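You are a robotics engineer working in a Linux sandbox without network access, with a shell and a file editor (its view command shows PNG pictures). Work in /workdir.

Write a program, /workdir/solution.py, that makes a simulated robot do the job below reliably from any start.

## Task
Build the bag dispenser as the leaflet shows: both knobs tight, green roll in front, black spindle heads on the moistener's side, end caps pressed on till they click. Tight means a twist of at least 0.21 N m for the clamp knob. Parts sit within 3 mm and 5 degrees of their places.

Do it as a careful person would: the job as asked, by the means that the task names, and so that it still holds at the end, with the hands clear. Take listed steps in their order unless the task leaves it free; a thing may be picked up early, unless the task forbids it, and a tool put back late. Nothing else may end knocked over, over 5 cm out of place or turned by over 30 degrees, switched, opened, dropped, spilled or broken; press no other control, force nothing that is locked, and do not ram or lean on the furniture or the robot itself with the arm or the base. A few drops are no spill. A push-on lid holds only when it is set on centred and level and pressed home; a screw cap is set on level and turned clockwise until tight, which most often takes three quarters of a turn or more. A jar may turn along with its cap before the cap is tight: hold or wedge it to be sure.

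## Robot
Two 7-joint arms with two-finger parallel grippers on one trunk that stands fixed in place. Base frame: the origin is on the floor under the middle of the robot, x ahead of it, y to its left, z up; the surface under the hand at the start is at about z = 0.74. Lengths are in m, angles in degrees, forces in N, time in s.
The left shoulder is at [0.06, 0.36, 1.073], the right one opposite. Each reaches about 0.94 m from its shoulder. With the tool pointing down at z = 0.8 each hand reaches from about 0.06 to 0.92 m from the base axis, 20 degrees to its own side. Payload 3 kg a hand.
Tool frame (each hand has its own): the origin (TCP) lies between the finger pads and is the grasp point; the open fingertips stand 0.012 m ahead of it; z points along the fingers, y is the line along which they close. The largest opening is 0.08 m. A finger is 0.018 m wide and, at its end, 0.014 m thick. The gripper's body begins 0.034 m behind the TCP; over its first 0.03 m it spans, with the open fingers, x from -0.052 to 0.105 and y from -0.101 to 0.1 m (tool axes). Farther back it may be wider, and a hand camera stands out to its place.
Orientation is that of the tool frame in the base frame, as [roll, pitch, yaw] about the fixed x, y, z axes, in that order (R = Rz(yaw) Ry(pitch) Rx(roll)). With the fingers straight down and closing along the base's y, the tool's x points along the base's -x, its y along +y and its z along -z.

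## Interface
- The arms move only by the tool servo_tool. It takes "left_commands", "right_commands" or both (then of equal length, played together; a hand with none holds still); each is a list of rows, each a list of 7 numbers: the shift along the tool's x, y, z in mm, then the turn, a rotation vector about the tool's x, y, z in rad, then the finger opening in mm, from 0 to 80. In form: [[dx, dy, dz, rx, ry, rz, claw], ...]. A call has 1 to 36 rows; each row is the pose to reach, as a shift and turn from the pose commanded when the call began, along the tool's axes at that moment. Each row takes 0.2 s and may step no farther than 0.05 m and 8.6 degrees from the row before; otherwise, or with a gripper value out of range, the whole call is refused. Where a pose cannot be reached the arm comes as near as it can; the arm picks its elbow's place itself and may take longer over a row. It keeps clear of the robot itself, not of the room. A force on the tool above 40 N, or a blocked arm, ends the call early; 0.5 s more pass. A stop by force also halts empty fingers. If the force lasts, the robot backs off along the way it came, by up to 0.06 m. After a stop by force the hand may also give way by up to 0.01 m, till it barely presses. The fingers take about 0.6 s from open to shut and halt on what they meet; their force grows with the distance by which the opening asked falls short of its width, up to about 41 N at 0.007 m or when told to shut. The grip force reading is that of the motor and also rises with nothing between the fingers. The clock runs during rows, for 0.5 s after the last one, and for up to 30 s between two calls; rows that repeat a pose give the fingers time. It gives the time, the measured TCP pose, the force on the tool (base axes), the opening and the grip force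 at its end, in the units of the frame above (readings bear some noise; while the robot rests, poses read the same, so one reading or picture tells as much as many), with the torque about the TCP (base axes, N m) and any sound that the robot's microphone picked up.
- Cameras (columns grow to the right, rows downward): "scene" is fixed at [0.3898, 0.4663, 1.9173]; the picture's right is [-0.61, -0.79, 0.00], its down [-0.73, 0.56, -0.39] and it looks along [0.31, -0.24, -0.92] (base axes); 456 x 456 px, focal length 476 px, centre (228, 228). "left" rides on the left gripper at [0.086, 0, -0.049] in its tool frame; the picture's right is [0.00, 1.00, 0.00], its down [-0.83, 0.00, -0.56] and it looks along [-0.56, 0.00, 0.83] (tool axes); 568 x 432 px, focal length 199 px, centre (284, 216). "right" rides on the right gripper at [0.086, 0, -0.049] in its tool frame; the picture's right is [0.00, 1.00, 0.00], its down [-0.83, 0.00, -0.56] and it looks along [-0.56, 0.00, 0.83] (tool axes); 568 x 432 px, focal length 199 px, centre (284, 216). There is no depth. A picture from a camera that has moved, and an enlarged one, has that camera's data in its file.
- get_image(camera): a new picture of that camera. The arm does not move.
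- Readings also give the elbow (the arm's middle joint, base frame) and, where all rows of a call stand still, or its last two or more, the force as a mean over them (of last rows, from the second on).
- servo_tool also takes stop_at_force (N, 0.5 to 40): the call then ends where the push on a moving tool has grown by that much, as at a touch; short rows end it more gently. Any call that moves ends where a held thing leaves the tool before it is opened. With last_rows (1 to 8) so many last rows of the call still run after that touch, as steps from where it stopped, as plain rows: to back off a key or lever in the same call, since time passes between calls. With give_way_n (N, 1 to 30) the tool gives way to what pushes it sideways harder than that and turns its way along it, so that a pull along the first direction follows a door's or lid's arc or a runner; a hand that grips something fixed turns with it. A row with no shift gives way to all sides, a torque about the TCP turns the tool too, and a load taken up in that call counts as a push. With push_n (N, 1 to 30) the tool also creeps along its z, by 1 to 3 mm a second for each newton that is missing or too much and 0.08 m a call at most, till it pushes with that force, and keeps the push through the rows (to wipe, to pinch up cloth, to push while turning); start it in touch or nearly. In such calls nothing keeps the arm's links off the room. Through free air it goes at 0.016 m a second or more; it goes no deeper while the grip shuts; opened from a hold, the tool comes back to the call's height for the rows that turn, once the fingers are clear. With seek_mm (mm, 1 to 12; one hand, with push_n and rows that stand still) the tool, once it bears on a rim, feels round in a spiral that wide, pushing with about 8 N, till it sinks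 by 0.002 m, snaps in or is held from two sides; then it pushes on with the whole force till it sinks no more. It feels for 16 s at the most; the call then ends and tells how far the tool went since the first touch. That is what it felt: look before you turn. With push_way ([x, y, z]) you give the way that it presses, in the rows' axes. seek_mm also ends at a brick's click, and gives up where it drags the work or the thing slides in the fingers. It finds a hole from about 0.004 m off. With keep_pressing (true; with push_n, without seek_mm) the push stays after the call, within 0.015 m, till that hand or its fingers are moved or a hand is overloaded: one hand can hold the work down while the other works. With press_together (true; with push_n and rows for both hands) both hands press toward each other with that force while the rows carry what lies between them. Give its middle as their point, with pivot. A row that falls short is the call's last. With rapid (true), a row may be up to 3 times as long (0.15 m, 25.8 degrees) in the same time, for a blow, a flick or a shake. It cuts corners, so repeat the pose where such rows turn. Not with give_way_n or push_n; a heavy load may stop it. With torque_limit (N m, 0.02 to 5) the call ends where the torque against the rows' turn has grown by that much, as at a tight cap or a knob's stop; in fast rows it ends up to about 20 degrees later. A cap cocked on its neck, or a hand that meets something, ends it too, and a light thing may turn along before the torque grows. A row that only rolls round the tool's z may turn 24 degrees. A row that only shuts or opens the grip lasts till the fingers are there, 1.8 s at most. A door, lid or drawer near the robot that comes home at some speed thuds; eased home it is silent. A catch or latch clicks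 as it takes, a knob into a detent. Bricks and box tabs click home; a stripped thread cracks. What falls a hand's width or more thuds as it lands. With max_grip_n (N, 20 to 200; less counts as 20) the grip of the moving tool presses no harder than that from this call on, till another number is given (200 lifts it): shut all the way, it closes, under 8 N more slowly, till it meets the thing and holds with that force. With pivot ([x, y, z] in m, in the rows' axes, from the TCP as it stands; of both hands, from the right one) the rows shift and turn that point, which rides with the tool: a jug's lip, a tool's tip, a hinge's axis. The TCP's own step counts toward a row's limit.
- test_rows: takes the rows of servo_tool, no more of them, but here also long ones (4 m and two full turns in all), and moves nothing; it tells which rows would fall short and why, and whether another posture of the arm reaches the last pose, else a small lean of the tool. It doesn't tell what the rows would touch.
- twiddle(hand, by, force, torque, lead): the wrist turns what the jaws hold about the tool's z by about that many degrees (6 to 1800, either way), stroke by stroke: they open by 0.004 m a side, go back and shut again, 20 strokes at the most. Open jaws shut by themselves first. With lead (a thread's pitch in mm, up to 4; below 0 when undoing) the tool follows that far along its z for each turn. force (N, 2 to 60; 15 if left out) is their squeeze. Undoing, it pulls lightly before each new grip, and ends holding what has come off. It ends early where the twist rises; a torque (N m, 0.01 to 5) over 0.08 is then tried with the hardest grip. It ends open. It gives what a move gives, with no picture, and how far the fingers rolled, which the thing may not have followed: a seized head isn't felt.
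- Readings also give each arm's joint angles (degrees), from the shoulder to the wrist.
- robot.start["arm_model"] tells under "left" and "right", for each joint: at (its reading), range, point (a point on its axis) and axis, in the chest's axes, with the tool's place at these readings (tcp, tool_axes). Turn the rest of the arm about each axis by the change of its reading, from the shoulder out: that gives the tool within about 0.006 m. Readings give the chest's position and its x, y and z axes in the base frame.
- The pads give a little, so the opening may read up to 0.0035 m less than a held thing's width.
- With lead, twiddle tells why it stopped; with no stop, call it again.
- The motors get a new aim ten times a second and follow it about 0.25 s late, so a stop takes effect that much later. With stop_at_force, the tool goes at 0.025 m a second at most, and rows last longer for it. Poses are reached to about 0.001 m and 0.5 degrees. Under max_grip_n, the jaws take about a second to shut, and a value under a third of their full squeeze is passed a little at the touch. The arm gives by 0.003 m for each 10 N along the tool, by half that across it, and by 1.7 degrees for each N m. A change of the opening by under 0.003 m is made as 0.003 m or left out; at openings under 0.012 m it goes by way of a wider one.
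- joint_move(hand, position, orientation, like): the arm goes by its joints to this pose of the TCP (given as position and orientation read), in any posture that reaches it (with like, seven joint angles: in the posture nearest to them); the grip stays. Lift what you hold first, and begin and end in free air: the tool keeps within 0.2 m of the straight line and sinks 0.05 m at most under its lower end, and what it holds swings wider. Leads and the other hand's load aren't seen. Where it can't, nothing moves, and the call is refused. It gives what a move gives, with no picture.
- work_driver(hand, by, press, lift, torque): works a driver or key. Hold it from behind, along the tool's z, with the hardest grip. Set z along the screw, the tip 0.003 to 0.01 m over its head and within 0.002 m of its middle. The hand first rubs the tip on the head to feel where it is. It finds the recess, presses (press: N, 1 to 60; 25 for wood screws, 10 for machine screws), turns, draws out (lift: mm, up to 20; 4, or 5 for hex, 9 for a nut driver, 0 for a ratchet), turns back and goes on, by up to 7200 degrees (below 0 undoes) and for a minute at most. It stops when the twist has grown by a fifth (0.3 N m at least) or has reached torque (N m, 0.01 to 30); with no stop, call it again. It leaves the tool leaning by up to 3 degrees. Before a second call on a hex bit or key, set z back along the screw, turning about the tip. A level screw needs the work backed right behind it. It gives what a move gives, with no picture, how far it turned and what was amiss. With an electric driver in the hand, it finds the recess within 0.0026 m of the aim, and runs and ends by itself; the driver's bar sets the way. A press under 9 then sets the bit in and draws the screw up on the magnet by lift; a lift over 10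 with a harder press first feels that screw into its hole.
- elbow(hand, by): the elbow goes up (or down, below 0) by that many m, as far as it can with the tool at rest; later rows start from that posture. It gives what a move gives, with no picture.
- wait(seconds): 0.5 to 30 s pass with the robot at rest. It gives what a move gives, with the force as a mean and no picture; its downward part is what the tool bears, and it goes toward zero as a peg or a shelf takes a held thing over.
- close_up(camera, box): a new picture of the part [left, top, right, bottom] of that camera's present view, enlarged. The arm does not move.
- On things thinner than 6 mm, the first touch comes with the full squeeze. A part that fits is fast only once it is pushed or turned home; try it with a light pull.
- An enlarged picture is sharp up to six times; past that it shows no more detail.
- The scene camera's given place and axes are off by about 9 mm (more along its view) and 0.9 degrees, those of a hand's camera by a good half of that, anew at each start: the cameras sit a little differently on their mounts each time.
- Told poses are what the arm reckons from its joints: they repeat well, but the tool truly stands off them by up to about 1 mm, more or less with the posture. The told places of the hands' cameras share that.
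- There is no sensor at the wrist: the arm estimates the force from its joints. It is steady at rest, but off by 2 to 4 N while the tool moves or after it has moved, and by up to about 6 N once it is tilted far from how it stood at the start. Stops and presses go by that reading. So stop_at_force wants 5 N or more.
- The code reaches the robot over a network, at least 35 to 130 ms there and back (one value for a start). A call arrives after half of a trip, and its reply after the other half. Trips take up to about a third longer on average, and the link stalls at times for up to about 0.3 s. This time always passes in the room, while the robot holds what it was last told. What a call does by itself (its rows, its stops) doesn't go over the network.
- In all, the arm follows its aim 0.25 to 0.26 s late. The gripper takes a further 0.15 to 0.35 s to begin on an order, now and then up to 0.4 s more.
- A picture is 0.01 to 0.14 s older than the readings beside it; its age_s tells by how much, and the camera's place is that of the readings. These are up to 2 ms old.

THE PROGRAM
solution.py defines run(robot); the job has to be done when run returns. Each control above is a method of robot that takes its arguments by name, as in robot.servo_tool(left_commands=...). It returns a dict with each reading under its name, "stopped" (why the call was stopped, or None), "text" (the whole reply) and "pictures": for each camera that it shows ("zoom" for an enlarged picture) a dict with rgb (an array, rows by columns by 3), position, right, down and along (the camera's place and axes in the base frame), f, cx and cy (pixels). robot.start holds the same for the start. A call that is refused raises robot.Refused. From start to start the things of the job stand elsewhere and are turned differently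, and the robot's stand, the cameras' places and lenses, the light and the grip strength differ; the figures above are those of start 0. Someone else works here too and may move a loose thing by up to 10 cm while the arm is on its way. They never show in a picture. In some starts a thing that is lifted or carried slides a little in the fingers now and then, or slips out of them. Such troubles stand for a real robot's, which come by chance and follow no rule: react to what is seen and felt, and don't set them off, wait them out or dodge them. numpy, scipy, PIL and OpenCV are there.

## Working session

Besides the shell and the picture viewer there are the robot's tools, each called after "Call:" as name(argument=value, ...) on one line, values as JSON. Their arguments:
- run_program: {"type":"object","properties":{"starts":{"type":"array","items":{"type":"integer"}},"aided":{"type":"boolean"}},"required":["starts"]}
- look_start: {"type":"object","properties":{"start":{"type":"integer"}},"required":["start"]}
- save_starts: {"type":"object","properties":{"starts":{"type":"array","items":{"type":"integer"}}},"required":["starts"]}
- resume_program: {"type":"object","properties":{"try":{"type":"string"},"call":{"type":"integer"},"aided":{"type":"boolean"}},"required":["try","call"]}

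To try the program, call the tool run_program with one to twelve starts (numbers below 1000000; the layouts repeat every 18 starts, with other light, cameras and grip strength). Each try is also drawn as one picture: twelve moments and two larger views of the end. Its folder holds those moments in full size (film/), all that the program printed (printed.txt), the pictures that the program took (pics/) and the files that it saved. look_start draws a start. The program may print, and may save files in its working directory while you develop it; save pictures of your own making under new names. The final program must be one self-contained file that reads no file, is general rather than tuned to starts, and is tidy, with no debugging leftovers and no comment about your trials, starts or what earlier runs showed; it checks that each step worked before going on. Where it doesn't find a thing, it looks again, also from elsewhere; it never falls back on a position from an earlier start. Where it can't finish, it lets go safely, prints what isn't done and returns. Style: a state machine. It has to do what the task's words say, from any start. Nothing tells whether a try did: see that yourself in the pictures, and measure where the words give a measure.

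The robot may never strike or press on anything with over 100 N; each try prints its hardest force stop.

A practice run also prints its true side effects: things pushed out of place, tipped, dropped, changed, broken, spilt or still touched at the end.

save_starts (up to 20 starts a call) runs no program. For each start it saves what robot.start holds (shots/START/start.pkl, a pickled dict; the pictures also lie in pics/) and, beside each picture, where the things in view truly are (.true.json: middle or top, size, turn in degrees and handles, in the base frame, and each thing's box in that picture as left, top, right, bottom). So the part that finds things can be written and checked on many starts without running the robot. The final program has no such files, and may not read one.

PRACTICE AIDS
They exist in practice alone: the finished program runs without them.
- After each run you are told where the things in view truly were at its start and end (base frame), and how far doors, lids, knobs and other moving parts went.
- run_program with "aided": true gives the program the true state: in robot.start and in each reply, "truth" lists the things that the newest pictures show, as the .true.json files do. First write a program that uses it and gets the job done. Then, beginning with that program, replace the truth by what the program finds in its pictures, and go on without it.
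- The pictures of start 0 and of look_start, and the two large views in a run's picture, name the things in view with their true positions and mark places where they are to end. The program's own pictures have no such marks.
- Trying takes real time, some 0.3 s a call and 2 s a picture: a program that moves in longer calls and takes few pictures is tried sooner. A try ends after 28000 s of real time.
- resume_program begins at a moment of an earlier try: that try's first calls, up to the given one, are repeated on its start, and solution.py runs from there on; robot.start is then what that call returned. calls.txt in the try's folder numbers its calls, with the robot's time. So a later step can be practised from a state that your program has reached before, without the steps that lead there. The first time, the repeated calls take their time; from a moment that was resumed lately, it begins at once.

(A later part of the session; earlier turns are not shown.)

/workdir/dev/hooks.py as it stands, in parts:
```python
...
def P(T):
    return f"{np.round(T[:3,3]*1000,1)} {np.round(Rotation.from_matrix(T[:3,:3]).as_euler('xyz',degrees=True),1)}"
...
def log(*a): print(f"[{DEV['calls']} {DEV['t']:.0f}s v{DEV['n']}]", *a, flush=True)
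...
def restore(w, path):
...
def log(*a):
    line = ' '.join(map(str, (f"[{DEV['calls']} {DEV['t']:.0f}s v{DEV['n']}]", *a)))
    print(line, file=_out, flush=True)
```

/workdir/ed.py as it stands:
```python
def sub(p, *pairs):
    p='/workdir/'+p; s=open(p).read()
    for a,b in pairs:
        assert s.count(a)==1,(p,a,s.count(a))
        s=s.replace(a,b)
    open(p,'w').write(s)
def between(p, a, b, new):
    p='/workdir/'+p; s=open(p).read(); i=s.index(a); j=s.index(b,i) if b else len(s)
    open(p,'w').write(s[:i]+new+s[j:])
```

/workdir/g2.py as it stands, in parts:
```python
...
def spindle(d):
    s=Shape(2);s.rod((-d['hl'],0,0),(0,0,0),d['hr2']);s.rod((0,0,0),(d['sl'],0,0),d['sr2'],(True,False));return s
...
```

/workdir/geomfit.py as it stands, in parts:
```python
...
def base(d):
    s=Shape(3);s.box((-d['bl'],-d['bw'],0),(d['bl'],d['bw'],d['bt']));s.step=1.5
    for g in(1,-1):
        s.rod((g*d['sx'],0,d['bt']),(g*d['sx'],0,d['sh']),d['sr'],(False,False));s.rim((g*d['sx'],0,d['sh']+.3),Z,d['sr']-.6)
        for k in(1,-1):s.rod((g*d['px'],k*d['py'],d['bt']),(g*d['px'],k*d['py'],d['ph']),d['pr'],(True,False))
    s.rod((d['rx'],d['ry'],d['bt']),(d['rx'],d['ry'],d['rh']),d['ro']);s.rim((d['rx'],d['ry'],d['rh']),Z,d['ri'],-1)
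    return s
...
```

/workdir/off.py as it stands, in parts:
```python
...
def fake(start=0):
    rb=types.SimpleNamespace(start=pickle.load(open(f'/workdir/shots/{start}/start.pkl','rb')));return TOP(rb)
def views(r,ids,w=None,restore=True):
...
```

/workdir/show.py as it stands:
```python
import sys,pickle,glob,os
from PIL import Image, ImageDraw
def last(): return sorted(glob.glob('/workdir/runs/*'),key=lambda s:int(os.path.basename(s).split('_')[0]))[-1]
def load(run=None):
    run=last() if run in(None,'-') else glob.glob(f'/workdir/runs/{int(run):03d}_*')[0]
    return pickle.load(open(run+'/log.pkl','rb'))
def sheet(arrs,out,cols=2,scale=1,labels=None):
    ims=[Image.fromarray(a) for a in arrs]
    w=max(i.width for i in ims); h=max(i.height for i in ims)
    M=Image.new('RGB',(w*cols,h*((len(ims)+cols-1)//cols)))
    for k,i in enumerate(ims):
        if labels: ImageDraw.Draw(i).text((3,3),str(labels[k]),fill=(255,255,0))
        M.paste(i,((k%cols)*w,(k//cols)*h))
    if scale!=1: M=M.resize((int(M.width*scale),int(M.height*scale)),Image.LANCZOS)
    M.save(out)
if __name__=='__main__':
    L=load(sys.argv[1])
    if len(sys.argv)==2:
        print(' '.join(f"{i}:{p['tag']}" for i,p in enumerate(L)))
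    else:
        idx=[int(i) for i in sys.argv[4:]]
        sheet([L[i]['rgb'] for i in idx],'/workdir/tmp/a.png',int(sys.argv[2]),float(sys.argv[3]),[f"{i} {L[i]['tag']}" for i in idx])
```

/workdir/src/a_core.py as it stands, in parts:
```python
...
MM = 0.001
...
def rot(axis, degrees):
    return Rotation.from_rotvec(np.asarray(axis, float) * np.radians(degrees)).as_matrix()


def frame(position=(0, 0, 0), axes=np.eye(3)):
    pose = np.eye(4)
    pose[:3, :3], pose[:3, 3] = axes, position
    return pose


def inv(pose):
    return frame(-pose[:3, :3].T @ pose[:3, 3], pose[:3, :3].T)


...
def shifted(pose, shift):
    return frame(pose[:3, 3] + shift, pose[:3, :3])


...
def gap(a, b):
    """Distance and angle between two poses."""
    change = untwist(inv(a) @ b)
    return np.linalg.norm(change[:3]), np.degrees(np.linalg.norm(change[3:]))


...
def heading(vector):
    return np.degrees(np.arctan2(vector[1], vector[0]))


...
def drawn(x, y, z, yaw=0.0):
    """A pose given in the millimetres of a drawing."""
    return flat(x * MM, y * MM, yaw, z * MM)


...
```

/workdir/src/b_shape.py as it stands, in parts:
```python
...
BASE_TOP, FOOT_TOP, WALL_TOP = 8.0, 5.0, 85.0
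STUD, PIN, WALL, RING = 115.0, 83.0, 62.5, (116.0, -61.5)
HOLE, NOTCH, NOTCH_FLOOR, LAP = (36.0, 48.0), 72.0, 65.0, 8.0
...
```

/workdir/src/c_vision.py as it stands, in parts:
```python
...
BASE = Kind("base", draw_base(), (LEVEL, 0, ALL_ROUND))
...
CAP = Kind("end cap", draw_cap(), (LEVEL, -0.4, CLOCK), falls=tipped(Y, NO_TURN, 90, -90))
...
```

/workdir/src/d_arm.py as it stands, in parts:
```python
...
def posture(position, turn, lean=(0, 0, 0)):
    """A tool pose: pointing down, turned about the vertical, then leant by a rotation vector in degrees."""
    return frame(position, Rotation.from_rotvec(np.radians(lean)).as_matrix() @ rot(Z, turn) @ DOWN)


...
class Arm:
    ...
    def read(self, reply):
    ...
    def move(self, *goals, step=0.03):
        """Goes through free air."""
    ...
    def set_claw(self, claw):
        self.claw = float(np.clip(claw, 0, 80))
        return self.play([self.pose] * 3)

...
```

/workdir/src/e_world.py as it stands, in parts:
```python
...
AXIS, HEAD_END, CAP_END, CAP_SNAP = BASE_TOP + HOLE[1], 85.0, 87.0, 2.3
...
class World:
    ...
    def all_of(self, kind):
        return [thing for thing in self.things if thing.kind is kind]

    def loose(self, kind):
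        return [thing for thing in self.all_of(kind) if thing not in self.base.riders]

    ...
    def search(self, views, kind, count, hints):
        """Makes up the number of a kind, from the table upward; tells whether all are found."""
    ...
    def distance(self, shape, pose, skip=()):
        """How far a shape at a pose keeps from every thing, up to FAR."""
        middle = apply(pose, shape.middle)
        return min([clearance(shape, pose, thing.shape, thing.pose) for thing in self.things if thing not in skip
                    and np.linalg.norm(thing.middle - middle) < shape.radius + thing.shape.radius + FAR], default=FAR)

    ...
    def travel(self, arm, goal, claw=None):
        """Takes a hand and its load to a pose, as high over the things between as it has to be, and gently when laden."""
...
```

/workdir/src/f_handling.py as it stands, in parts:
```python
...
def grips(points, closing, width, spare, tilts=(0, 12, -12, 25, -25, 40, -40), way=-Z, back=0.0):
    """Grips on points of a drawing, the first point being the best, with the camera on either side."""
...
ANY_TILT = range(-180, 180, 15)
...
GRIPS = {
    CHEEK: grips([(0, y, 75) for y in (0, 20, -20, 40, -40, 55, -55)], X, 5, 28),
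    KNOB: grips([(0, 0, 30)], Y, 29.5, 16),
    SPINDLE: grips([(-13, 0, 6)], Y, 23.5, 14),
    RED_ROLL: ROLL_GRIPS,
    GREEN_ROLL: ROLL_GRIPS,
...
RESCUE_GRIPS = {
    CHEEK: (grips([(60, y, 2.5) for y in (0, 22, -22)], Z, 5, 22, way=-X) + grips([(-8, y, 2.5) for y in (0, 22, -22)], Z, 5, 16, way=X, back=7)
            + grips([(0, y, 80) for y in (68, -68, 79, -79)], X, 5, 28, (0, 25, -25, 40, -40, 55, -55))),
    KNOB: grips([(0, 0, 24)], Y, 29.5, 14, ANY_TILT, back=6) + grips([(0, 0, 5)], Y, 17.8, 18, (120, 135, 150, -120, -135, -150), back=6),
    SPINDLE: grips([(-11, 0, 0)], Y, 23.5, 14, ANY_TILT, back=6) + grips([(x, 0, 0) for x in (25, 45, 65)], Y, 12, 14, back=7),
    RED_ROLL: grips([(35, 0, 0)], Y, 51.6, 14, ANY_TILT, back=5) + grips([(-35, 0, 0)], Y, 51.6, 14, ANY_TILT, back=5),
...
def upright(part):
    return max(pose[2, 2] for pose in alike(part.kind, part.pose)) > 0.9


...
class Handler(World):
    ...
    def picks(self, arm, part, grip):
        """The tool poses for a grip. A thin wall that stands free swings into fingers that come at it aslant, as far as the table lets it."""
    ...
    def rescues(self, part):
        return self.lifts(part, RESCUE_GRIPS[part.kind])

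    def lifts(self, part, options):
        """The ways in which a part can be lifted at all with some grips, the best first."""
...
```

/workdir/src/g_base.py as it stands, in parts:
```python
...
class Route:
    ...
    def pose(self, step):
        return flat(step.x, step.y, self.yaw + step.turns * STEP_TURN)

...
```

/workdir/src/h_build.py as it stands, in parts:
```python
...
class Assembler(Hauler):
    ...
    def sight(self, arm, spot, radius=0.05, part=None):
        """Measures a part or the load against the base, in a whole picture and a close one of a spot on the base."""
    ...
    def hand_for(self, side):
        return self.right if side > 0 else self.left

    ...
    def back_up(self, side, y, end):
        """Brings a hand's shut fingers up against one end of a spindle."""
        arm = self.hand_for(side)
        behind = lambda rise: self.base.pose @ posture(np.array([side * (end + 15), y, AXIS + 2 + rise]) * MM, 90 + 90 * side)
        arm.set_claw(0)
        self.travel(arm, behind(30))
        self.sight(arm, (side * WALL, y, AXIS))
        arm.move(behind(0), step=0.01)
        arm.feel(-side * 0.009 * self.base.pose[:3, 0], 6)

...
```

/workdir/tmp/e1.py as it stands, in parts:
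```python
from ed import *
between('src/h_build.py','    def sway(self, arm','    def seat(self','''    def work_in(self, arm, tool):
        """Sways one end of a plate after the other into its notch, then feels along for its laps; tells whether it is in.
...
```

View /workdir/tmp/c.png

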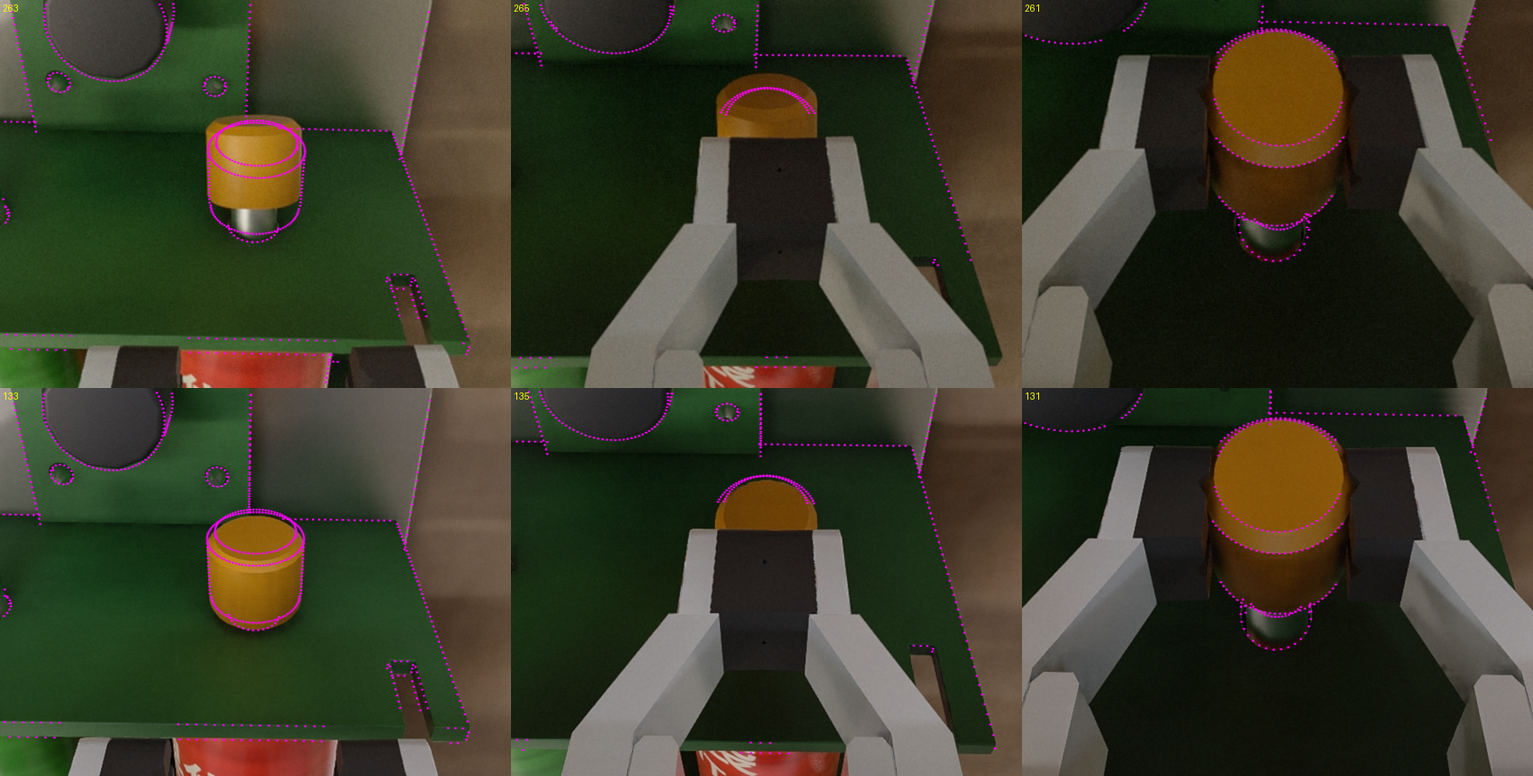

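```bash
cd /workdir; cat > cs.py <<'EOF'
import glob,re,sys
rows=[]
for d in sorted(glob.glob('runs/0[67]*')):
    if int(d[5:8])<67: continue
    try: L=open(d+'/log.txt',errors='ignore').read().splitlines()
    except: continue
    for i,l in enumerate(L):
        if re.search(r'\]\s+cap \[',l):
            prev=[x for x in L[max(0,i-4):i] if 'servo_tool' in x]
            left=[x for x in L[i:i+12] if 'left end cap [' in x]
            f=lambda s:[float(v) for v in s.split()]
            off=f(re.search(r'cap \[(.*?)\]',l).group(1))
            F=f(re.search(r' F \[(.*?)\]',prev[-1]).group(1)) if prev else None
            touch='row' in prev[-1].split('|')[-1] if prev else None
            lo=f(re.search(r'cap \[(.*?)\]',left[0]).group(1)) if left else None
            rows.append((d[5:],off[0],touch,F,lo and lo[0]))
for r in sorted(rows,key=lambda r:r[1])[:26]: print(r)
print(len(rows),sum(bool(r[2]) for r in rows))
EOF
python3 cs.py; grep -n "def feel" -A14 src/d_arm.py
```

```text
('067_start157', -11.36, True, [0.0, 1.0, 0.1], 0.1)
('069_start167', -11.18, True, [3.4, 1.7, -0.3], -0.26)
('068_start162', -10.93, True, [0.4, -0.9, 0.5], -0.39)
('069_start169', -7.8, True, [-1.4, 0.2, -0.2], 0.58)
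('074_start173', -3.66, False, [0.3, 7.2, 2.3], -1.57)
('077_start183', -3.64, True, [-0.2, 2.3, 3.0], 0.74)
('075_start173', -3.25, False, [0.4, 4.8, 1.7], -0.76)
('077_start182', -3.21, False, [0.4, 5.8, -0.1], -1.27)
('070_start170', -3.13, False, [1.8, 0.5, -0.2], -1.91)
('068_start161', -3.07, False, [-2.8, 4.3, 4.5], -0.79)
('076_start176', -3.02, False, [0.2, 5.5, 4.3], -0.98)
('076_start178', -2.82, False, [0.0, 0.1, 0.3], 0.45)
('077_start185', -2.76, False, [-0.4, 1.0, -0.1], -0.18)
('070_start171', -2.74, False, [-1.8, 5.1, 1.8], -0.74)
('074_start173', -2.74, False, [-0.1, 4.7, 2.1], 1.12)
('068_start162', -2.71, False, [-1.9, 3.0, 0.2], -0.39)
('067_start157', -2.69, False, [-2.9, 2.6, 4.3], 0.1)
('067_start153', -2.64, False, [-1.9, 0.8, -1.2], -0.06)
('067_start150', -2.61, False, [-0.8, 1.1, 2.2], 0.53)
('072_start170', -2.59, False, [3.4, 2.3, -0.6], -0.63)
('077_start184', -2.58, False, [-0.6, 3.2, -0.5], 0.24)
('074_start170', -2.56, False, [0.1, 2.4, -0.7], -1.68)
('076_start174', -2.55, False, [1.2, 3.4, 0.7], -0.72)
('069_start168', -2.51, False, [-1.3, 0.9, 1.9], -0.88)
('077_start185', -2.49, False, [2.0, -0.4, 1.9], 0.66)
('067_start155', -2.48, False, [-2.4, 2.2, -2.2], -0.07)
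75 5
164:    def feel(self, shift, force, step=1.5 * MM):
165-        """Goes straight on slowly and stops at a touch; gives the reply."""
166-        count = int(np.linalg.norm(shift) / step) + 1
167-        return self.play([shifted(self.pose, shift * (k + 1) / count) for k in range(count)], stop_at_force=force)
168-
169-    def set_claw(self, claw):
170-        self.claw = float(np.clip(claw, 0, 80))
171-        return self.play([self.pose] * 3)
172-
173-    def look(self, centre=None, radius=0.0):
174-        """A whole picture, or an enlarged one that holds a ball about a point."""
175-        if centre is None:
176-            return View(self, self.robot.get_image(camera=self.name)["pictures"][self.name])
177-        local = apply(inv(self.pose @ self.mount), centre)
178-        half_size = np.array([284.0, 216.0])
```

```bash
cd /workdir; ls runs/077_start183/s | sort -n | tail -30 | tr '\n' ' '; grep -a SNAP runs/077_start183/log.txt | awk '{print $1,$2,$4,$5,$6}' | tail -32 | head -14; cat off.py | head -60; sed -n 1,60p src/e_world.py
```

```text
644.pkl 646.pkl 713.pkl 716.pkl 739.pkl 772.pkl 785.pkl 809.pkl 887.pkl 927.pkl 933.pkl 950.pkl 980.pkl 986.pkl 1009.pkl 1012.pkl 1029.pkl 1030.pkl 1047.pkl 1048.pkl 1065.pkl 1066.pkl 1083.pkl 1084.pkl 1101.pkl 1102.pkl 1119.pkl 1120.pkl 1137.pkl 1138.pkl [1065 2701s SNAP ROLLS 
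[1065 2701s SNAP CAPS 
[1065 2701s SNAP RECOVER 
[1066 2735s SNAP SURVEY 
[1083 2772s SNAP BASE 
[1083 2772s SNAP CHEEKS 
[1083 2772s SNAP KNOBS 
[1083 2772s SNAP ROLLS 
[1083 2772s SNAP CAPS 
[1083 2772s SNAP RECOVER 
[1084 2806s SNAP SURVEY 
[1101 2843s SNAP BASE 
[1101 2843s SNAP CHEEKS 
[1101 2843s SNAP KNOBS 
# offline helpers: exec the sources, load logged views
import glob,os,sys,pickle,json,types
exec(''.join(open(f).read() for f in sorted(glob.glob('/workdir/src/*.py'))))
exec(open('/workdir/dev/hooks.py').read())
from show import sheet
TOP=[c for c in list(globals().values()) if isinstance(c,type) and issubclass(c,World)][-1]
def rundir(r):
    if r in(None,'-'):return sorted(glob.glob('/workdir/runs/*'),key=lambda s:int(os.path.basename(s).split('_')[0]))[-1]
    r=str(r).split('.')
    return sorted(glob.glob(f'/workdir/runs/{int(r[0]):03d}_*'+(f'start{r[1]}' if r[1:] else '')))[0]
def fake(start=0):
    rb=types.SimpleNamespace(start=pickle.load(open(f'/workdir/shots/{start}/start.pkl','rb')));return TOP(rb)
def views(r,ids,w=None,restore=True):
    w=w or fake();out=[]
    for i in ids:
        d=pickle.load(open(f'{rundir(r)}/v/{i:03d}.pkl','rb'));a=getattr(w,d['name']);a.pose=d['tool'];a.opening=d['opening']
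        if restore:
            a.mount=d['mount'];a.table_tone=d['tone'];w.things=[Part(KINDS[n],p) for n,p,h in d['things']]
            for t,(n,p,h) in zip(w.things,d['things']):t.holder=h and getattr(w,h)
        v=View(a,dict(rgb=d['rgb'],f=d['f'],cx=d['c'][0]+.5,cy=d['c'][1]+.5));v.id=i;out.append(v)
    return w,out
def draw(v,things,r=10):
    im=v.rgb.copy()
    for t in things:
        p=apply(t.pose,t.shape.seen_from(apply(inv(t.pose),v.camera[:3,3]))[0]);px,_,ok=v.shows(p,things)
        for u in px[ok]:cv2.circle(im,(int(u[0]*16),int(u[1]*16)),r,(255,0,255),-1,cv2.LINE_AA,4)
    return im
def over(vs,things,cols=2,scale=1,out='/workdir/tmp/a.png'):sheet([draw(v,things) for v in vs],out,cols,scale,[v.id for v in vs])
def truth(s):
    T={}
    for c in ['scene','left','right']:
        for t in json.load(open(f'/workdir/shots/{s%18}/pics/000_{c}.true.json'))['things']:T[(t['name'],tuple(t['centre']))]=t
    return list(T.values())
if __name__=='__main__':
    # off.py RUN cols scale [raw] ids..  : logged views with the model as it stood when each was taken
    raw='raw' in sys.argv;ids=[int(a) for a in sys.argv[4:] if a!='raw'];ims=[]
    for i in ids:
        w,(v,)=views(sys.argv[1],[i]);ims.append(v.rgb if raw else draw(v,w.things))
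    sheet(ims,'/workdir/tmp/a.png',int(sys.argv[2]),float(sys.argv[3]),ids)
COL=dict(table=(90,60,40),grey=(220,220,220),black=(60,60,160),wood=(200,170,90),green=(0,200,0),blue=(0,200,255),red=(255,0,0),orange=(255,140,0))
def maskim(v):
    im=np.zeros_like(v.rgb)
    for k,c in COL.items():im[v.masks[k]]=c
    im[~v.past_hand]//=3
    return im
def true_world(s):
    w=fake(s%18);w.top=TableTop(.552,-.5,.65)
    for t in truth(s):
        n,c,y=t['name'],t['centre'],t['yaw'];F=flat(c[0],c[1],y)
        k={'dispenser base':(BASE,drawn(0,0,0)),'dispenser cheek':(CHEEK,drawn(-28.5,0,0)),'clamp knob':(KNOB,drawn(0,0,0)),'roll spindle':(SPINDLE,drawn(0,-63,26,90) if np.cos(np.radians(y))>0 else drawn(0,63,26,-90)),
           'red produce roll':(RED_ROLL,drawn(0,0,25.8,90)),'green produce roll':(GREEN_ROLL,drawn(0,0,25.8,90)),'finger moistener':(MOISTENER,drawn(0,0,0)),'end cap':(CAP,drawn(0,0,11.2,90)),
           'spindle rest':(REST,drawn(0,0,0)),'tongue bar':(FULL_BLOCK,drawn(0,28,0))}.get(n)
        if k:w.things.append(Part(k[0],F@k[1]))
    w.things.append(Part(LEAFLET,flat(.96,-.05,0)@LEAFLET.rests[0][0]))
    w.base=w.all_of(BASE)[0]
    if w.all_of(FULL_BLOCK):
        n=len(w.things);w.unpack(Part(REST,np.eye(4)),w.all_of(FULL_BLOCK)[0]);w.things=w.things[:-3]
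    return w


# ---------------------------------------------------------------- the parts' places on the base

KNOB_SEAT, THREAD = BASE_TOP + FOOT_TOP, 7.0
AXIS, HEAD_END, CAP_END, CAP_SNAP = BASE_TOP + HOLE[1], 85.0, 87.0, 2.3
SKEW = -0.9  # how far a cheek can turn on its pins
MOISTENER_PLACE = drawn(*RING, BASE_TOP)


def cheek_place(side, skew=0.0):
    return drawn(side * PIN, 0, BASE_TOP, 90 - 90 * side + skew) @ drawn(WALL - PIN, 0, 0)


def knob_place(side):
    return drawn(side * STUD, 0, KNOB_SEAT)


def roll_place(y):
    return drawn(0, y, AXIS - 4)


def spindle_place(y):
    return drawn(HEAD_END - 20, y, AXIS, 180)


def cap_place(y):
    return drawn(10 - CAP_END, y, AXIS - 0.7)


def plate_place(side):
    return drawn(-side * NOTCH * math.radians(SKEW), side * NOTCH, BASE_TOP + NOTCH_FLOOR - LAP, SKEW * (1 - PIN / WALL))


ROLLS = ((RED_ROLL, HOLE[0]), (GREEN_ROLL, -HOLE[0]))
PLATES = ((NOTICE, 1), (TONGUE, -1))
PLACES = ([(kind, place(side)) for kind, place in ((CHEEK, cheek_place), (KNOB, knob_place)) for side in (1, -1)]
          + [entry for roll, y in ROLLS for entry in ((roll, roll_place(y)), (SPINDLE, spindle_place(y)), (CAP, cap_place(y)))]
          + [(kind, plate_place(side)) for kind, side in PLATES] + [(MOISTENER, MOISTENER_PLACE)])
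LAID_IN = (CHEEK, NOTICE, TONGUE, MOISTENER)
WAYS_IN = {KNOB: Z * THREAD, CAP: X * -5.0, SPINDLE: X * -6.0}


# ---------------------------------------------------------------- the table and what stands on it

STOCK = ((BASE, 1), (LEAFLET, 1), (CHEEK, 2), (RED_ROLL, 1), (GREEN_ROLL, 1), (FULL_REST, 1), (FULL_BLOCK, 1),
         (MOISTENER, 1), (KNOB, 2), (CAP, 2))
MOVABLES = ((CHEEK, 2), (RED_ROLL, 1), (GREEN_ROLL, 1), (MOISTENER, 1), (REST, 1), (SPINDLE, 2), (KNOB, 2), (CAP, 2),
            (NOTICE, 1), (TONGUE, 1))
SLOTS = {NOTICE: drawn(0, SLOT, SLOT_FLOOR), TONGUE: drawn(0, -SLOT, SLOT_FLOOR)}
SURVEY = ((0.66, 0.46, 0), (0.74, 0.38, 140), (0.72, 0.20, 20), (0.66, 0.06, 75))
SURVEY_MIDDLE, SURVEY_HEIGHT = 0.1, 0.98
SURE, LIKELY = 0.3, 0.22  # the support that a part needs when it is searched for, and where it is expected


def leanings(pose):
    """The poses that a plate may have in its slot."""
    return [pose @ frame(axes=rot(X, angle)) for angle in np.arange(-10, 11, 2.5)]
```

```bash
cd /workdir; grep -n "def restore" -A25 dev/hooks.py; cat > h1.py <<'EOF'
from off import *
w=fake(183%18); restore(w,'runs/077_start183/s/1009.pkl')
cap=[c for c in w.loose(CAP)]
for c in cap: print(P(inv(w.base.pose)@c.pose), upright(c), len(w.lifts(c,GRIPS[CAP])), len(w.rescues(c)))
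c=min(cap,key=lambda c:gap(c.pose,w.base.pose)[0])
for arm in w.arms:
  for name,gs in (('G',GRIPS[CAP]),('R',RESCUE_GRIPS[CAP])):
    best=[]
    for g in gs:
        for cost,tool in w.picks(arm,c,g):
            room=min(w.room(arm,tool@drawn(0,0,-b),g.width+g.spare) for b in (0,15,35))
            best.append((round(room/MM,1),round(g.width/MM),P(inv(w.base.pose)@tool)))
    print(arm.name,name,len(best)); [print('  ',b) for b in sorted(best,reverse=True)[:3]]
print(WALL,STUD,PIN,BASE_TOP,AXIS,HOLE)
EOF
python3 h1.py; python3 off.py 77.183 2 1.0 289 290 >/dev/null
```

```text
43:def restore(w, path):
44-    st = pickle.load(open(path, 'rb')); w.top = TableTop(*st.get('top', (0.552,-.5,.65))); DEV['calls'] = st['calls']
45-    w.things = [Part(BLOCK if n == 'plate block' else KINDS[n], p) for n, full, p, h, r in st['things']]
46-    for t, (n, full, p, h, r) in zip(w.things, st['things']):
47-        t.riders = [w.things[k] for k in r]
48-        if h: t.holder = getattr(w, h); t.holder.load = t
49-    for a, v in zip(w.arms, st['arms']): a.mount, a.table_tone, a.claw, a.width, a.pose, a.opening = v
50-    w.base = w.all_of(BASE)[0]
51-    w.block = w.all_of(BLOCK)[0]
52-    w.block_home = st['extra']['home']
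53-    for k in st['extra']['fast']: w.things[k].fast = True
54-_ainit = Arm.__init__
55-def ainit(self, robot, name):
56-    if name + '_position' not in robot.start:
57-        robot.start.update({h + k: v for h in HANDS for k, v in (('_position', [0,0,0]), ('_orientation', [0,0,0]), ('_gripper_width', 0.0), ('_contact_force', [0,0,0]), ('_torque', [0,0,0]), ('_joint angles', [0]*7))})
58-    _ainit(self, robot, name)
59-Arm.__init__ = ainit
60-_measure = World.measure
61-def measure(self, arm, part, *a, **k):
62-    b = part.pose; ok = _measure(self, arm, part, *a, **k)
63-    log('   measure', arm.name, part.kind.name, 'held' if part.holder else '', round(part.support, 2), D(inv(b) @ part.pose))
64-    return ok
65-World.measure = measure
66-import builtins
67-_out = open('log.txt', 'w') if __name__ != '__main__' and 'TOP' not in globals() and not os.path.exists('/workdir/tmp/offline.%d' % os.getpid()) and os.getcwd() != '/workdir' else None
68-def log(*a):
[-378.5  -46.4   12.8] [  -0.1   -0.2 -169.9] True 26 48
[-126.1   60.9   19.5] [ 0.2  0.8 94.6] True 0 0
left G 169
   (np.float64(-0.2), 20, '[-126.1   61.    24.5] [-179.2   -0.2 -175.4]')
   (np.float64(-0.7), 20, '[-127.4   60.9   24.3] [-179.2    2.8 -175.3]')
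   (np.float64(-0.8), 20, '[-124.8   61.1   24.3] [-179.2   -3.2 -175.4]')
left R 314
   (np.float64(-1.6), 22, '[-129.9   63.7   25.5] [150.2   0.8  94.6]')
   (np.float64(-1.6), 22, '[-129.9   63.7   25.5] [150.2   0.8  94.6]')
   (np.float64(-1.6), 22, '[-129.9   63.7   25.5] [-150.2   -0.8  -85.4]')
right G 14
   (np.float64(-22.8), 22, '[-123.5   59.2   23.8] [147.5  20.7 -98.5]')
   (np.float64(-22.8), 22, '[-123.5   59.2   23.8] [-147.5  -20.7   81.5]')
   (np.float64(-23.6), 22, '[-123.5   59.2   23.8] [-143.2  -33.    72. ]')
right R 92
   (np.float64(-21.0), 22, '[-126.3   51.9   23. ] [152.7 -56.1 118.1]')
   (np.float64(-21.0), 22, '[-126.3   51.9   23. ] [152.7 -56.1 118.1]')
   (np.float64(-22.4), 22, '[-123.1   60.7   24.7] [-146.4  -24.9   78.5]')
62.5 115.0 83.0 8.0 56.0 (36.0, 48.0)
```

View /workdir/tmp/a.png

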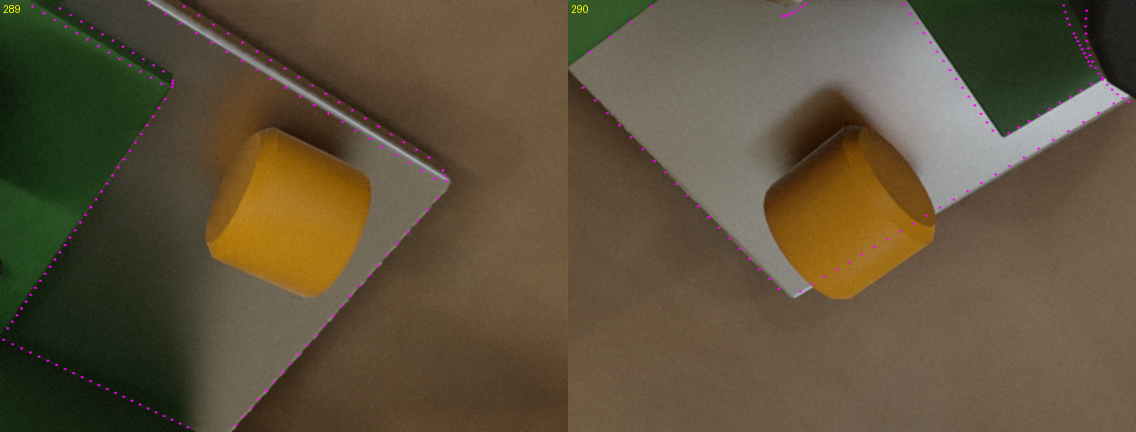

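```bash
cd /workdir; cat > h2.py <<'EOF'
from off import *
for r,ids in (('77.183',(259,261,263,265)),('76.174',(129,131,133,135))):
    for i in ids:
        w,(v,)=views(r,[i]); b=w.all_of(BASE)[0]
        print(r,i,P(inv(b.pose)@w.left.pose),round(w.left.opening/MM,1),[P(inv(b.pose)@c.pose) for c in w.all_of(CAP) if gap(c.pose,b.pose)[0]<.15])
EOF
python3 h2.py; sed -n 95,163p src/d_arm.py; grep -n "def draw_cap" -A8 src/b_shape.py; grep -n "def draw_spindle" -A8 src/b_shape.py; grep -n "FOOT_TOP" src/b_shape.py
```

```text
77.183 259 [-108.3   33.9   60.1] [-179.6   -0.2 -179.8] 21.6 ['[-106.9   33.9   55.1] [ 0.   0.2 -0.1]']
77.183 261 [-97.   35.   59.5] [-179.6    0.3 -179.7] 21.6 ['[-96.1  35.   54.8] [ 0.  -0.  -0.1]']
77.183 263 [-82.7  36.6 125.1] [-179.6    0.3 -179.7] 28.6 ['[-80.4  36.   54.7] [ 0.  -0.1 -0. ]']
77.183 265 [-105.2   36.6   87.7] [179.9   0.2 179.7] 0.0 ['[-80.3  36.   55.3] [ 0.  0. -0.]']
76.174 129 [-109.7   33.8   60.6] [ 179.9   -0.2 -179.7] 21.6 ['[-108.2   34.    55.8] [-0.  -0.1  0.4]']
76.174 131 [-97.   36.1  59.8] [ 179.9   -0.2 -179.7] 21.6 ['[-96.1  36.3  55.3] [-0.   0.2  0.3]']
76.174 133 [-79.5  35.7 124.2] [ 179.8   -0.2 -179.8] 28.6 ['[-80.3  36.   55.2] [ 0. -0. -0.]']
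76.174 135 [-103.8   36.2   87.5] [-179.9    0.2  179.6] 0.0 ['[-80.3  36.   55.3] [-0.  0. -0.]']
        """How near a pose is to the limits of the arm; it is in reach below 1."""
        fingers = pose[:3, 2]
        flange = pose[:3, 3] - WRIST_BACK * fingers - self.shoulder
        wrist = flange - WRIST_ASIDE * unit(flange - (flange @ fingers) * fingers)
        turn = abs(self.turn_of(pose) - self.middle_turn(pose)) + max(0.0, np.linalg.norm(lean_of(pose)) - 30)
        return max(1 + (np.linalg.norm(wrist) - STRETCH) / 0.04, 1 + (turn - HALF_TURN) / 30, 0)

    def drawn_in(self, pose):
        """A pose, moved toward the shoulder if it is a little too far out."""
        inward = unit((self.shoulder - pose[:3, 3]) * (1, 1, 0))
        return min((shifted(pose, way * inward) for way in np.arange(0, 0.05, 0.01)), key=lambda pose: max(self.strain(pose), 1))

    def between(self, start, goal, step=0.03, swing=6.5):
        """Poses from start to goal that begin and end gently and turn the way that the wrist can."""
        first, last = (np.r_[pose[:3, 3], self.turn_of(pose), lean_of(pose)] for pose in (start, goal))
        change = last - first
        needed = max(np.linalg.norm(change[:3]) / step, np.linalg.norm(change[3:]) / swing)
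        speeds = np.ones(int(needed) + 2)
        speeds[[0, -1]] = 0.5
        rows = first + np.cumsum(speeds)[:, None] / speeds.sum() * change
        return [posture(row[:3], row[3], row[4:]) for row in rows]

    def rows(self, poses, origin):
        twists = [untwist(inv(origin) @ pose) for pose in poses]
        return [[*(values[:3] / MM).tolist(), *values[3:].tolist(), float(self.claw)] for values in twists]

    def play(self, poses, origin=None, **options):
        """Runs through poses, counted from where the hand is or was last told to be; gives the last reply."""
        origin = self.pose if origin is None else origin
        while True:
            angles = [gap(origin, pose)[1] for pose in poses[:36]]
            count = next((k for k, angle in enumerate(angles) if angle > 165), len(angles))
            reply = self.call("servo_tool", **{self.name + "_commands": self.rows(poses[:count], origin)}, **options)
            origin, poses = poses[count - 1], poses[count:]
            if reply["stopped"] or not poses:
                return reply

    def move(self, *goals, step=0.03):
        """Goes through free air."""
        for _ in range(2):
            corners = (self.pose, *goals)
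            reply = self.play([pose for a, b in zip(corners, goals) for pose in self.between(a, b, step)])
            distance, angle = gap(self.pose, goals[-1])
            if not reply["stopped"] and distance < 0.005 and angle < 3:
                return
            log('   missed', D(inv(goals[-1]) @ self.pose), reply['text'].splitlines()[-1])  # DEV
            if not reply["stopped"] and np.linalg.norm(self.force) > 15:
                self.play([self.pose] * 3, goals[-1])
                raise Trouble(f"something is in the {self.name} hand's way")
            if LEFT_THE_TOOL not in (reply["stopped"] or ""):
                if reply["stopped"] or distance > 0.015 or angle > 6:
                    break
                goals = goals[-1:]
        raise Trouble(f"the {self.name} hand did not get there: {reply['stopped'] or 'out of reach'}")

    def unwind(self):
        """An arm that has passed near its shoulder may be left with its elbow turned in, where it meets the other arm."""
        if abs(self.joints[2]) > 40:
            angles = Rotation.from_matrix(self.pose[:3, :3]).as_euler("xyz", degrees=True)
            self.call("joint_move", hand=self.name, position=self.pose[:3, 3].tolist(), orientation=angles.tolist(), like=PARKED_JOINTS)

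    def settle(self, goal, within=0.25 * MM):
        """Takes out what a move has left over."""
        for _ in range(3):
            distance, angle = gap(self.pose, goal)
            if distance < within and angle < 0.2:
                break
            self.move(goal)

242:def draw_cap():
243-    shape = Shape(1.2)
244-    shape.rod((-8, 0, 0), (10, 0, 0), 11.9, "orange", rims=(0, 0.3))
245-    shape.rod((-10, 0, 0), (-8, 0, 0), 9.9, "orange", rims=(0, None))
246-    shape.rim((10, 0, 0), X, 7.4, -1)
247-    return shape
248-
249-
250-def draw_plate(top, thickness):
222:def draw_spindle():
223-    shape = Shape(2)
224-    shape.rod((-20, 0, 0), (0, 0, 0), 11.7, "black")
225-    shape.rod((0, 0, 0), (140, 0, 0), 6, "grey", rims=(0, None))
226-    shape.step = 0.9
227-    shape.rim((140, 0, 0), X, 6)
228-    shape.rim((145.8, 0, 0), X, 2.5)
229-    shape.step = 2.5
230-    shape.fill((140, -2, -2), (145.5, 2, 2))
177:BASE_TOP, FOOT_TOP, WALL_TOP = 8.0, 5.0, 85.0
205:    shape.box((-13.5, -34, 0), (70.5, 34, FOOT_TOP), "green")
208:        shape.rim((PIN - WALL, side * 24, FOOT_TOP), Z, 3.4, -1)
211:    shape.rim((STUD - WALL, 0, FOOT_TOP), Z, 4.45, -1)
```

```bash
cd /workdir; PYTHONPATH=.:$PYTHONPATH python3 - <<'EOF'
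from ed import sub
sub('src/h_build.py',
('''        """Brings a hand's shut fingers up against one end of a spindle."""
        arm = self.hand_for(side)
        behind = lambda rise: self.base.pose @ posture(np.array([side * (end + 15), y, AXIS + 2 + rise]) * MM, 90 + 90 * side)
        arm.set_claw(0)
        self.travel(arm, behind(30))
        self.sight(arm, (side * WALL, y, AXIS))
        arm.move(behind(0), step=0.01)
''','''        """Brings a hand's shut fingers up against one end of a spindle. They come down well beyond it, as a loose cap may have slid out."""
        arm = self.hand_for(side)
        behind = lambda away, rise: self.base.pose @ posture(np.array([side * (end + away), y, AXIS + 2 + rise]) * MM, 90 + 90 * side)
        arm.set_claw(0)
        self.travel(arm, behind(27, 30))
        self.sight(arm, (side * WALL, y, AXIS))
        arm.move(behind(27, 0), behind(15, 0), step=0.008)
'''))
EOF
grep -n "def settle" -A22 src/e_world.py; grep -n "def room\b" -A12 src/e_world.py; grep -n "def lying" -A12 src/c_vision.py; grep -n "def draw_hand" -A22 src/b_shape.py; grep -n "def draw_base" -A16 src/b_shape.py;  grep -n "def draw_knob" -A10 src/b_shape.py; grep -n "def tipped" -A5 src/c_vision.py
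```

```text
224:    def settle(self, part, distance, angle):
225-        """Takes a part to be in its slot, or in one of its rests on the table, if it is nearly so."""
226-        if part.kind in SLOTS and self.in_slot(part):
227-            part.pose = flat(*part.pose[:2, 3], heading(part.pose[:3, 0]), TABLE + SLOT_FLOOR * MM)
228-            self.block.riders.append(part)
229-            return
230-        spot = min((part.lying(rest) for rest, _ in part.kind.rests + part.kind.falls), key=lambda spot: gap(part.pose, spot) @ np.array([2000, 1]))
231-        if np.all(np.array(gap(part.pose, spot)) < (distance, angle)):
232-            part.pose = spot
233-
234-    def in_slot(self, plate):
235-        x, y, z = (inv(self.block.pose) @ plate.pose)[:3, 3] / MM
236-        return abs(x) < 6 and abs(abs(y) - SLOT) < 5 and abs(z - SLOT_FLOOR) < 4 and plate.pose[2, 2] > 0.96
237-
238-    def distance(self, shape, pose, skip=()):
239-        """How far a shape at a pose keeps from every thing, up to FAR."""
240-        middle = apply(pose, shape.middle)
241-        return min([clearance(shape, pose, thing.shape, thing.pose) for thing in self.things if thing not in skip
242-                    and np.linalg.norm(thing.middle - middle) < shape.radius + thing.shape.radius + FAR], default=FAR)
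243-
244-    def room(self, arm, tool, opening, skip=()):
245-        """How far a hand at a pose keeps from the things and the table."""
246-        hand = arm.hand(opening)
244:    def room(self, arm, tool, opening, skip=()):
245-        """How far a hand at a pose keeps from the things and the table."""
246-        hand = arm.hand(opening)
247-        return min(self.distance(hand, tool, skip), hand.height(tool) + 2 * MM)
248-
249-    def room_laden(self, arm, tool):
250-        room = self.room(arm, tool, max(arm.opening, arm.claw * MM), [arm.load])
251-        if arm.load:
252-            pose = tool @ inv(arm.pose) @ arm.load.pose
253-            room = min(room, arm.load.shape.height(pose), self.distance(arm.load.shape, pose, [arm.load]))
254-        return room
255-
256-    def travel(self, arm, goal, claw=None):
73:    def lying(self, rest, turn=0.0):
74-        """The pose in a rest on the table that is most like the present one, or turned from that."""
75-        change = self.pose[:3, :3] @ rest[:3, :3].T
76-        pose = self.turned(rot(Z, heading(change[:2, 0] + (change[1, 1], -change[0, 1])) + turn) @ rest[:3, :3])
77-        return shifted(pose, (TABLE + rest[2, 3] - pose[2, 3]) * Z)
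78-
79-
80-# ---------------------------------------------------------------- pictures
81-
82-OPPONENT = np.array([[0.577, 0.577, 0.577], [1.06, -1.06, 0], [0.61, 0.61, -1.22]], np.float32)
83-PLAIN = {"grey", "black", "plain"}
84-SHEENS = {"wood": ("table", 0.7), "green": ("grey", 0.5), "black": ("grey", 0.6)}
85-CELL = 0.004
309:def draw_hand(opening, with_camera):
310-    """The gripper in the tool's frame, at a finger opening in whole millimetres."""
311-    shape = Shape()
312-    for side in (1, -1):
313-        for inner, outer, width, back, front in ((0, 15, 9, -8, 12), (4, 19, 10, -15, -8), (6, 27, 10.5, -40, -15)):
314-            shape.fill((-width, side * (opening / 2 + inner), back), (width, side * (opening / 2 + outer), front))
315-    shape.fill((-17, -101, -50), (17, 101, -34))
316-    shape.fill((-23, -101, -110), (23, 101, -50))
317-    if with_camera:
318-        shape.fill((-52, -15, -82), (-23, 15, -45))
319-        shape.fill((23, -10, -105), (80, 10, -72))
320-        shape.fill((74, -22, -85), (106, 22, -46))
321-        shape.rod((0, 0, -110), (0, 0, -230), 48)
322-    return shape
184:def draw_base():
185-    shape = Shape(3)
186-    shape.outline([(-141.2, -87.2), (141.2, -87.2), (141.2, 87.2), (-141.2, 87.2)], 2, 0, BASE_TOP - 0.2)
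187-    shape.fill((-141, -87, 0), (141, 87, BASE_TOP - 0.2), "grey")
188-    shape.step = 1.5
189-    for side in (1, -1):
190-        shape.rod((side * STUD, 0, BASE_TOP), (side * STUD, 0, 28), 4, rims=(None, 0.4))
191-        for y in (24, -24):
192-            shape.rod((side * PIN, y, BASE_TOP), (side * PIN, y, 14), 3, rims=(None, None))
193-    shape.rod((*RING, BASE_TOP), (*RING, 14), 24.5, "black", bore=20.6)
194-    shape.rim((*RING, 14), Z, 20.6, -1)
195-    return shape
196-
197-
198-def draw_cheek():
199-    shape = Shape(2)
200-    inner, outer = NOTCH - 3.1, NOTCH + 3.1
215:def draw_knob():
216-    shape = Shape(1.5)
217-    shape.rod((0, 0, 17.8), (0, 0, 31), 14.7, "black", rims=(0, 0.4))
218-    shape.rod((0, 0, 0), (0, 0, 17.8), 8.9, "black", rims=(0, None))
219-    return shape
220-
221-
222-def draw_spindle():
223-    shape = Shape(2)
224-    shape.rod((-20, 0, 0), (0, 0, 0), 11.7, "black")
225-    shape.rod((0, 0, 0), (140, 0, 0), 6, "grey", rims=(0, None))
13:def tipped(axis, yaws, *angles):
14-    return [(rot(axis, angle), 0, yaws) for angle in angles]
15-
16-
17-LEVEL, SMALL = np.eye(3), 0.04
18-ALL_ROUND, HALF_ROUND, CLOCK, NO_TURN = range(0, 360, 6), range(0, 180, 10), range(0, 360, 30), (0,)
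```

```bash
cd /workdir; cat > h3.py <<'EOF'
# caps fallen near the dispenser: which can be lifted?
from off import *
import off, time
w=fake(183%18); restore(w,'runs/077_start183/s/1009.pkl')
c=min(w.loose(CAP),key=lambda c:gap(c.pose,w.base.pose)[0])
rng=np.random.default_rng(1)
extra=eval(sys.argv[1]) if sys.argv[1:] else []
rows=[];t=time.time()
while len(rows)<int(sys.argv[2]) if sys.argv[2:] else len(rows)<60:
    x,y=rng.uniform(-170,-75),rng.uniform(-100,100); stand=rng.random()<.35
    R=rot(Y,rng.choice([90,-90])) if stand else rot(Z,rng.uniform(0,360))
    z=(13 if abs(y)<34 and x>-133 else 8 if abs(y)<87 and x>-141 else 0)+(10 if stand else 11.5)
    c.pose=w.base.pose@frame(np.array([x,y,z+.5])*MM,R)
    if w.distance(c.shape,shifted(c.pose,1.5*MM*Z),[c])<0.3*MM: continue
    a=len(w.lifts(c,GRIPS[CAP])) if not stand else 0
    b=a or len(w.rescues(c))
    e=b or len(w.lifts(c,extra))
    rows.append((round(x),round(y),stand,round(heading(R[:,0])%180) if not stand else '-',bool(b),bool(e)))
print(len(rows),'lift',sum(r[4] for r in rows),'with extra',sum(r[5] for r in rows),round(time.time()-t))
for r in sorted(rows):
    if not r[4]: print(r,end=' ')
EOF
python3 h3.py "grips([(0,0,0)],X,20,7,ANY_TILT[:1],back=9)+grips([(x,0,0) for x in (0,5,-5)],Y,22.4,7,ANY_TILT,back=9)" 80
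```

```text
Still running in the background as job /tmp/bash_jobs.1000/9f0321fd9f68 (pid 20303).
```

```bash
cat /tmp/bash_jobs.1000/9f0321fd9f68/stdout | sed 's/np.float64//g; s/False/0/g; s/True/1/g; s/, /,/g'
```

```text
80 lift 54 with extra 65 746
(-161,48,0,38,0,1) (-160,-5,0,138,0,1) (-159,25,0,41,0,1) (-156,-4,0,152,0,1) (-130,33,0,31,0,0) (-105,-56,0,138,0,1) (-104,-64,0,2,0,1) (-100,-62,0,83,0,1) (-98,-70,0,66,0,1) (-98,-28,0,137,0,0) (-97,-58,0,23,0,1) (-96,-44,0,5,0,0) (-95,-62,0,69,0,0) (-93,57,0,61,0,1) (-92,49,1,'-',0,1) (-90,-22,0,45,0,0) (-90,45,0,161,0,0) (-89,21,0,47,0,0) (-88,26,0,123,0,0) (-88,84,0,32,0,0) (-86,-59,0,100,0,0) (-85,-46,0,141,0,0) (-85,-16,1,'-',0,0) (-80,62,0,71,0,0) (-79,8,0,11,0,0) (-78,55,0,93,0,0) 
```

```bash
cd /workdir; cat > h4.py <<'EOF'
from off import *
import off, time
w=fake(183%18); restore(w,'runs/077_start183/s/1009.pkl')
c=min(w.loose(CAP),key=lambda c:gap(c.pose,w.base.pose)[0]); orig=c.pose
rng=np.random.default_rng(1)
want={(-161,48),(-160,-5),(-159,25),(-156,-4),(-105,-56),(-104,-64),(-100,-62),(-98,-70),(-97,-58),(-93,57),(-92,49),(-130,33),(-95,-62),(-88,84),(-96,-44),(-90,45)}
sets=dict(ends=grips([(0,0,0)],X,20,8,(0,),back=9),
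 narrow7=grips([(3,0,0),(-3,0,0)],Y,22.4,8,ANY_TILT,back=7),
 narrow9=grips([(3,0,0),(-3,0,0)],Y,22.4,8,ANY_TILT,back=9))
poses=[orig];n=0
while n<80:
    x,y=rng.uniform(-170,-75),rng.uniform(-100,100); stand=rng.random()<.35
    R=rot(Y,rng.choice([90,-90])) if stand else rot(Z,rng.uniform(0,360))
    z=(13 if abs(y)<34 and x>-133 else 8 if abs(y)<87 and x>-141 else 0)+(10 if stand else 11.5)
    c.pose=w.base.pose@frame(np.array([x,y,z+.5])*MM,R)
    if w.distance(c.shape,shifted(c.pose,1.5*MM*Z),[c])<0.3*MM: continue
    n+=1
    if (round(x),round(y)) in want: poses.append(c.pose)
w.arms=[w.left]
for p in poses:
    c.pose=p
    print(P(inv(w.base.pose)@p),{k:len(w.lifts(c,g)) for k,g in sets.items()},flush=True)
EOF
timeout 500 python3 h4.py
```

```text
[-126.1   60.9   19.5] [ 0.2  0.8 94.6] {'ends': 1, 'narrow7': 0, 'narrow9': 0}
[-159.    24.7   12. ] [   0.     0.  -139.3] {'ends': 0, 'narrow7': 0, 'narrow9': 4}
[-98.5 -70.4  20. ] [   0.    0. -114.] {'ends': 0, 'narrow7': 4, 'narrow9': 4}
[-95.2 -61.7  20. ] [ 0.   0.  68.9] {'ends': 0, 'narrow7': 0, 'narrow9': 0}
[-155.7   -3.6   12. ] [  0.    0.  152.2] {'ends': 0, 'narrow7': 0, 'narrow9': 14}
[-97.  -57.7  20. ] [ 0.   0.  22.6] {'ends': 0, 'narrow7': 0, 'narrow9': 0}
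[-104.3  -64.3   20. ] [0.  0.  2.1] {'ends': 0, 'narrow7': 0, 'narrow9': 8}
[-130.   33.   25.] [   0.     0.  -148.9] {'ends': 0, 'narrow7': 0, 'narrow9': 0}
[-90.2  45.3  20. ] [  0.    0.  161.4] {'ends': 0, 'narrow7': 0, 'narrow9': 0}
[-100.3  -62.4   20. ] [ 0.   0.  83.5] {'ends': 1, 'narrow7': 0, 'narrow9': 0}
[-160.7   48.2   12. ] [   0.     0.  -141.7] {'ends': 0, 'narrow7': 2, 'narrow9': 8}
[-93.3  57.4  20. ] [   0.     0.  -118.7] {'ends': 1, 'narrow7': 0, 'narrow9': 0}
[-91.7  49.2  18.5] [-0. 90.  0.] {'ends': 0, 'narrow7': 0, 'narrow9': 0}
[-96.  -44.4  20. ] [   0.     0.  -174.5] {'ends': 0, 'narrow7': 0, 'narrow9': 0}
[-160.5   -4.7   12. ] [  0.    0.  138.2] {'ends': 0, 'narrow7': 0, 'narrow9': 18}
[-104.5  -56.3   20. ] [  0.    0.  138.3] {'ends': 1, 'narrow7': 0, 'narrow9': 0}
[-88.1  84.3  20. ] [   0.     0.  -147.7] {'ends': 0, 'narrow7': 0, 'narrow9': 0}<sys>:0: UserWarning: Gimbal lock detected. Setting third angle to zero since it is not possible to uniquely determine all angles.
```

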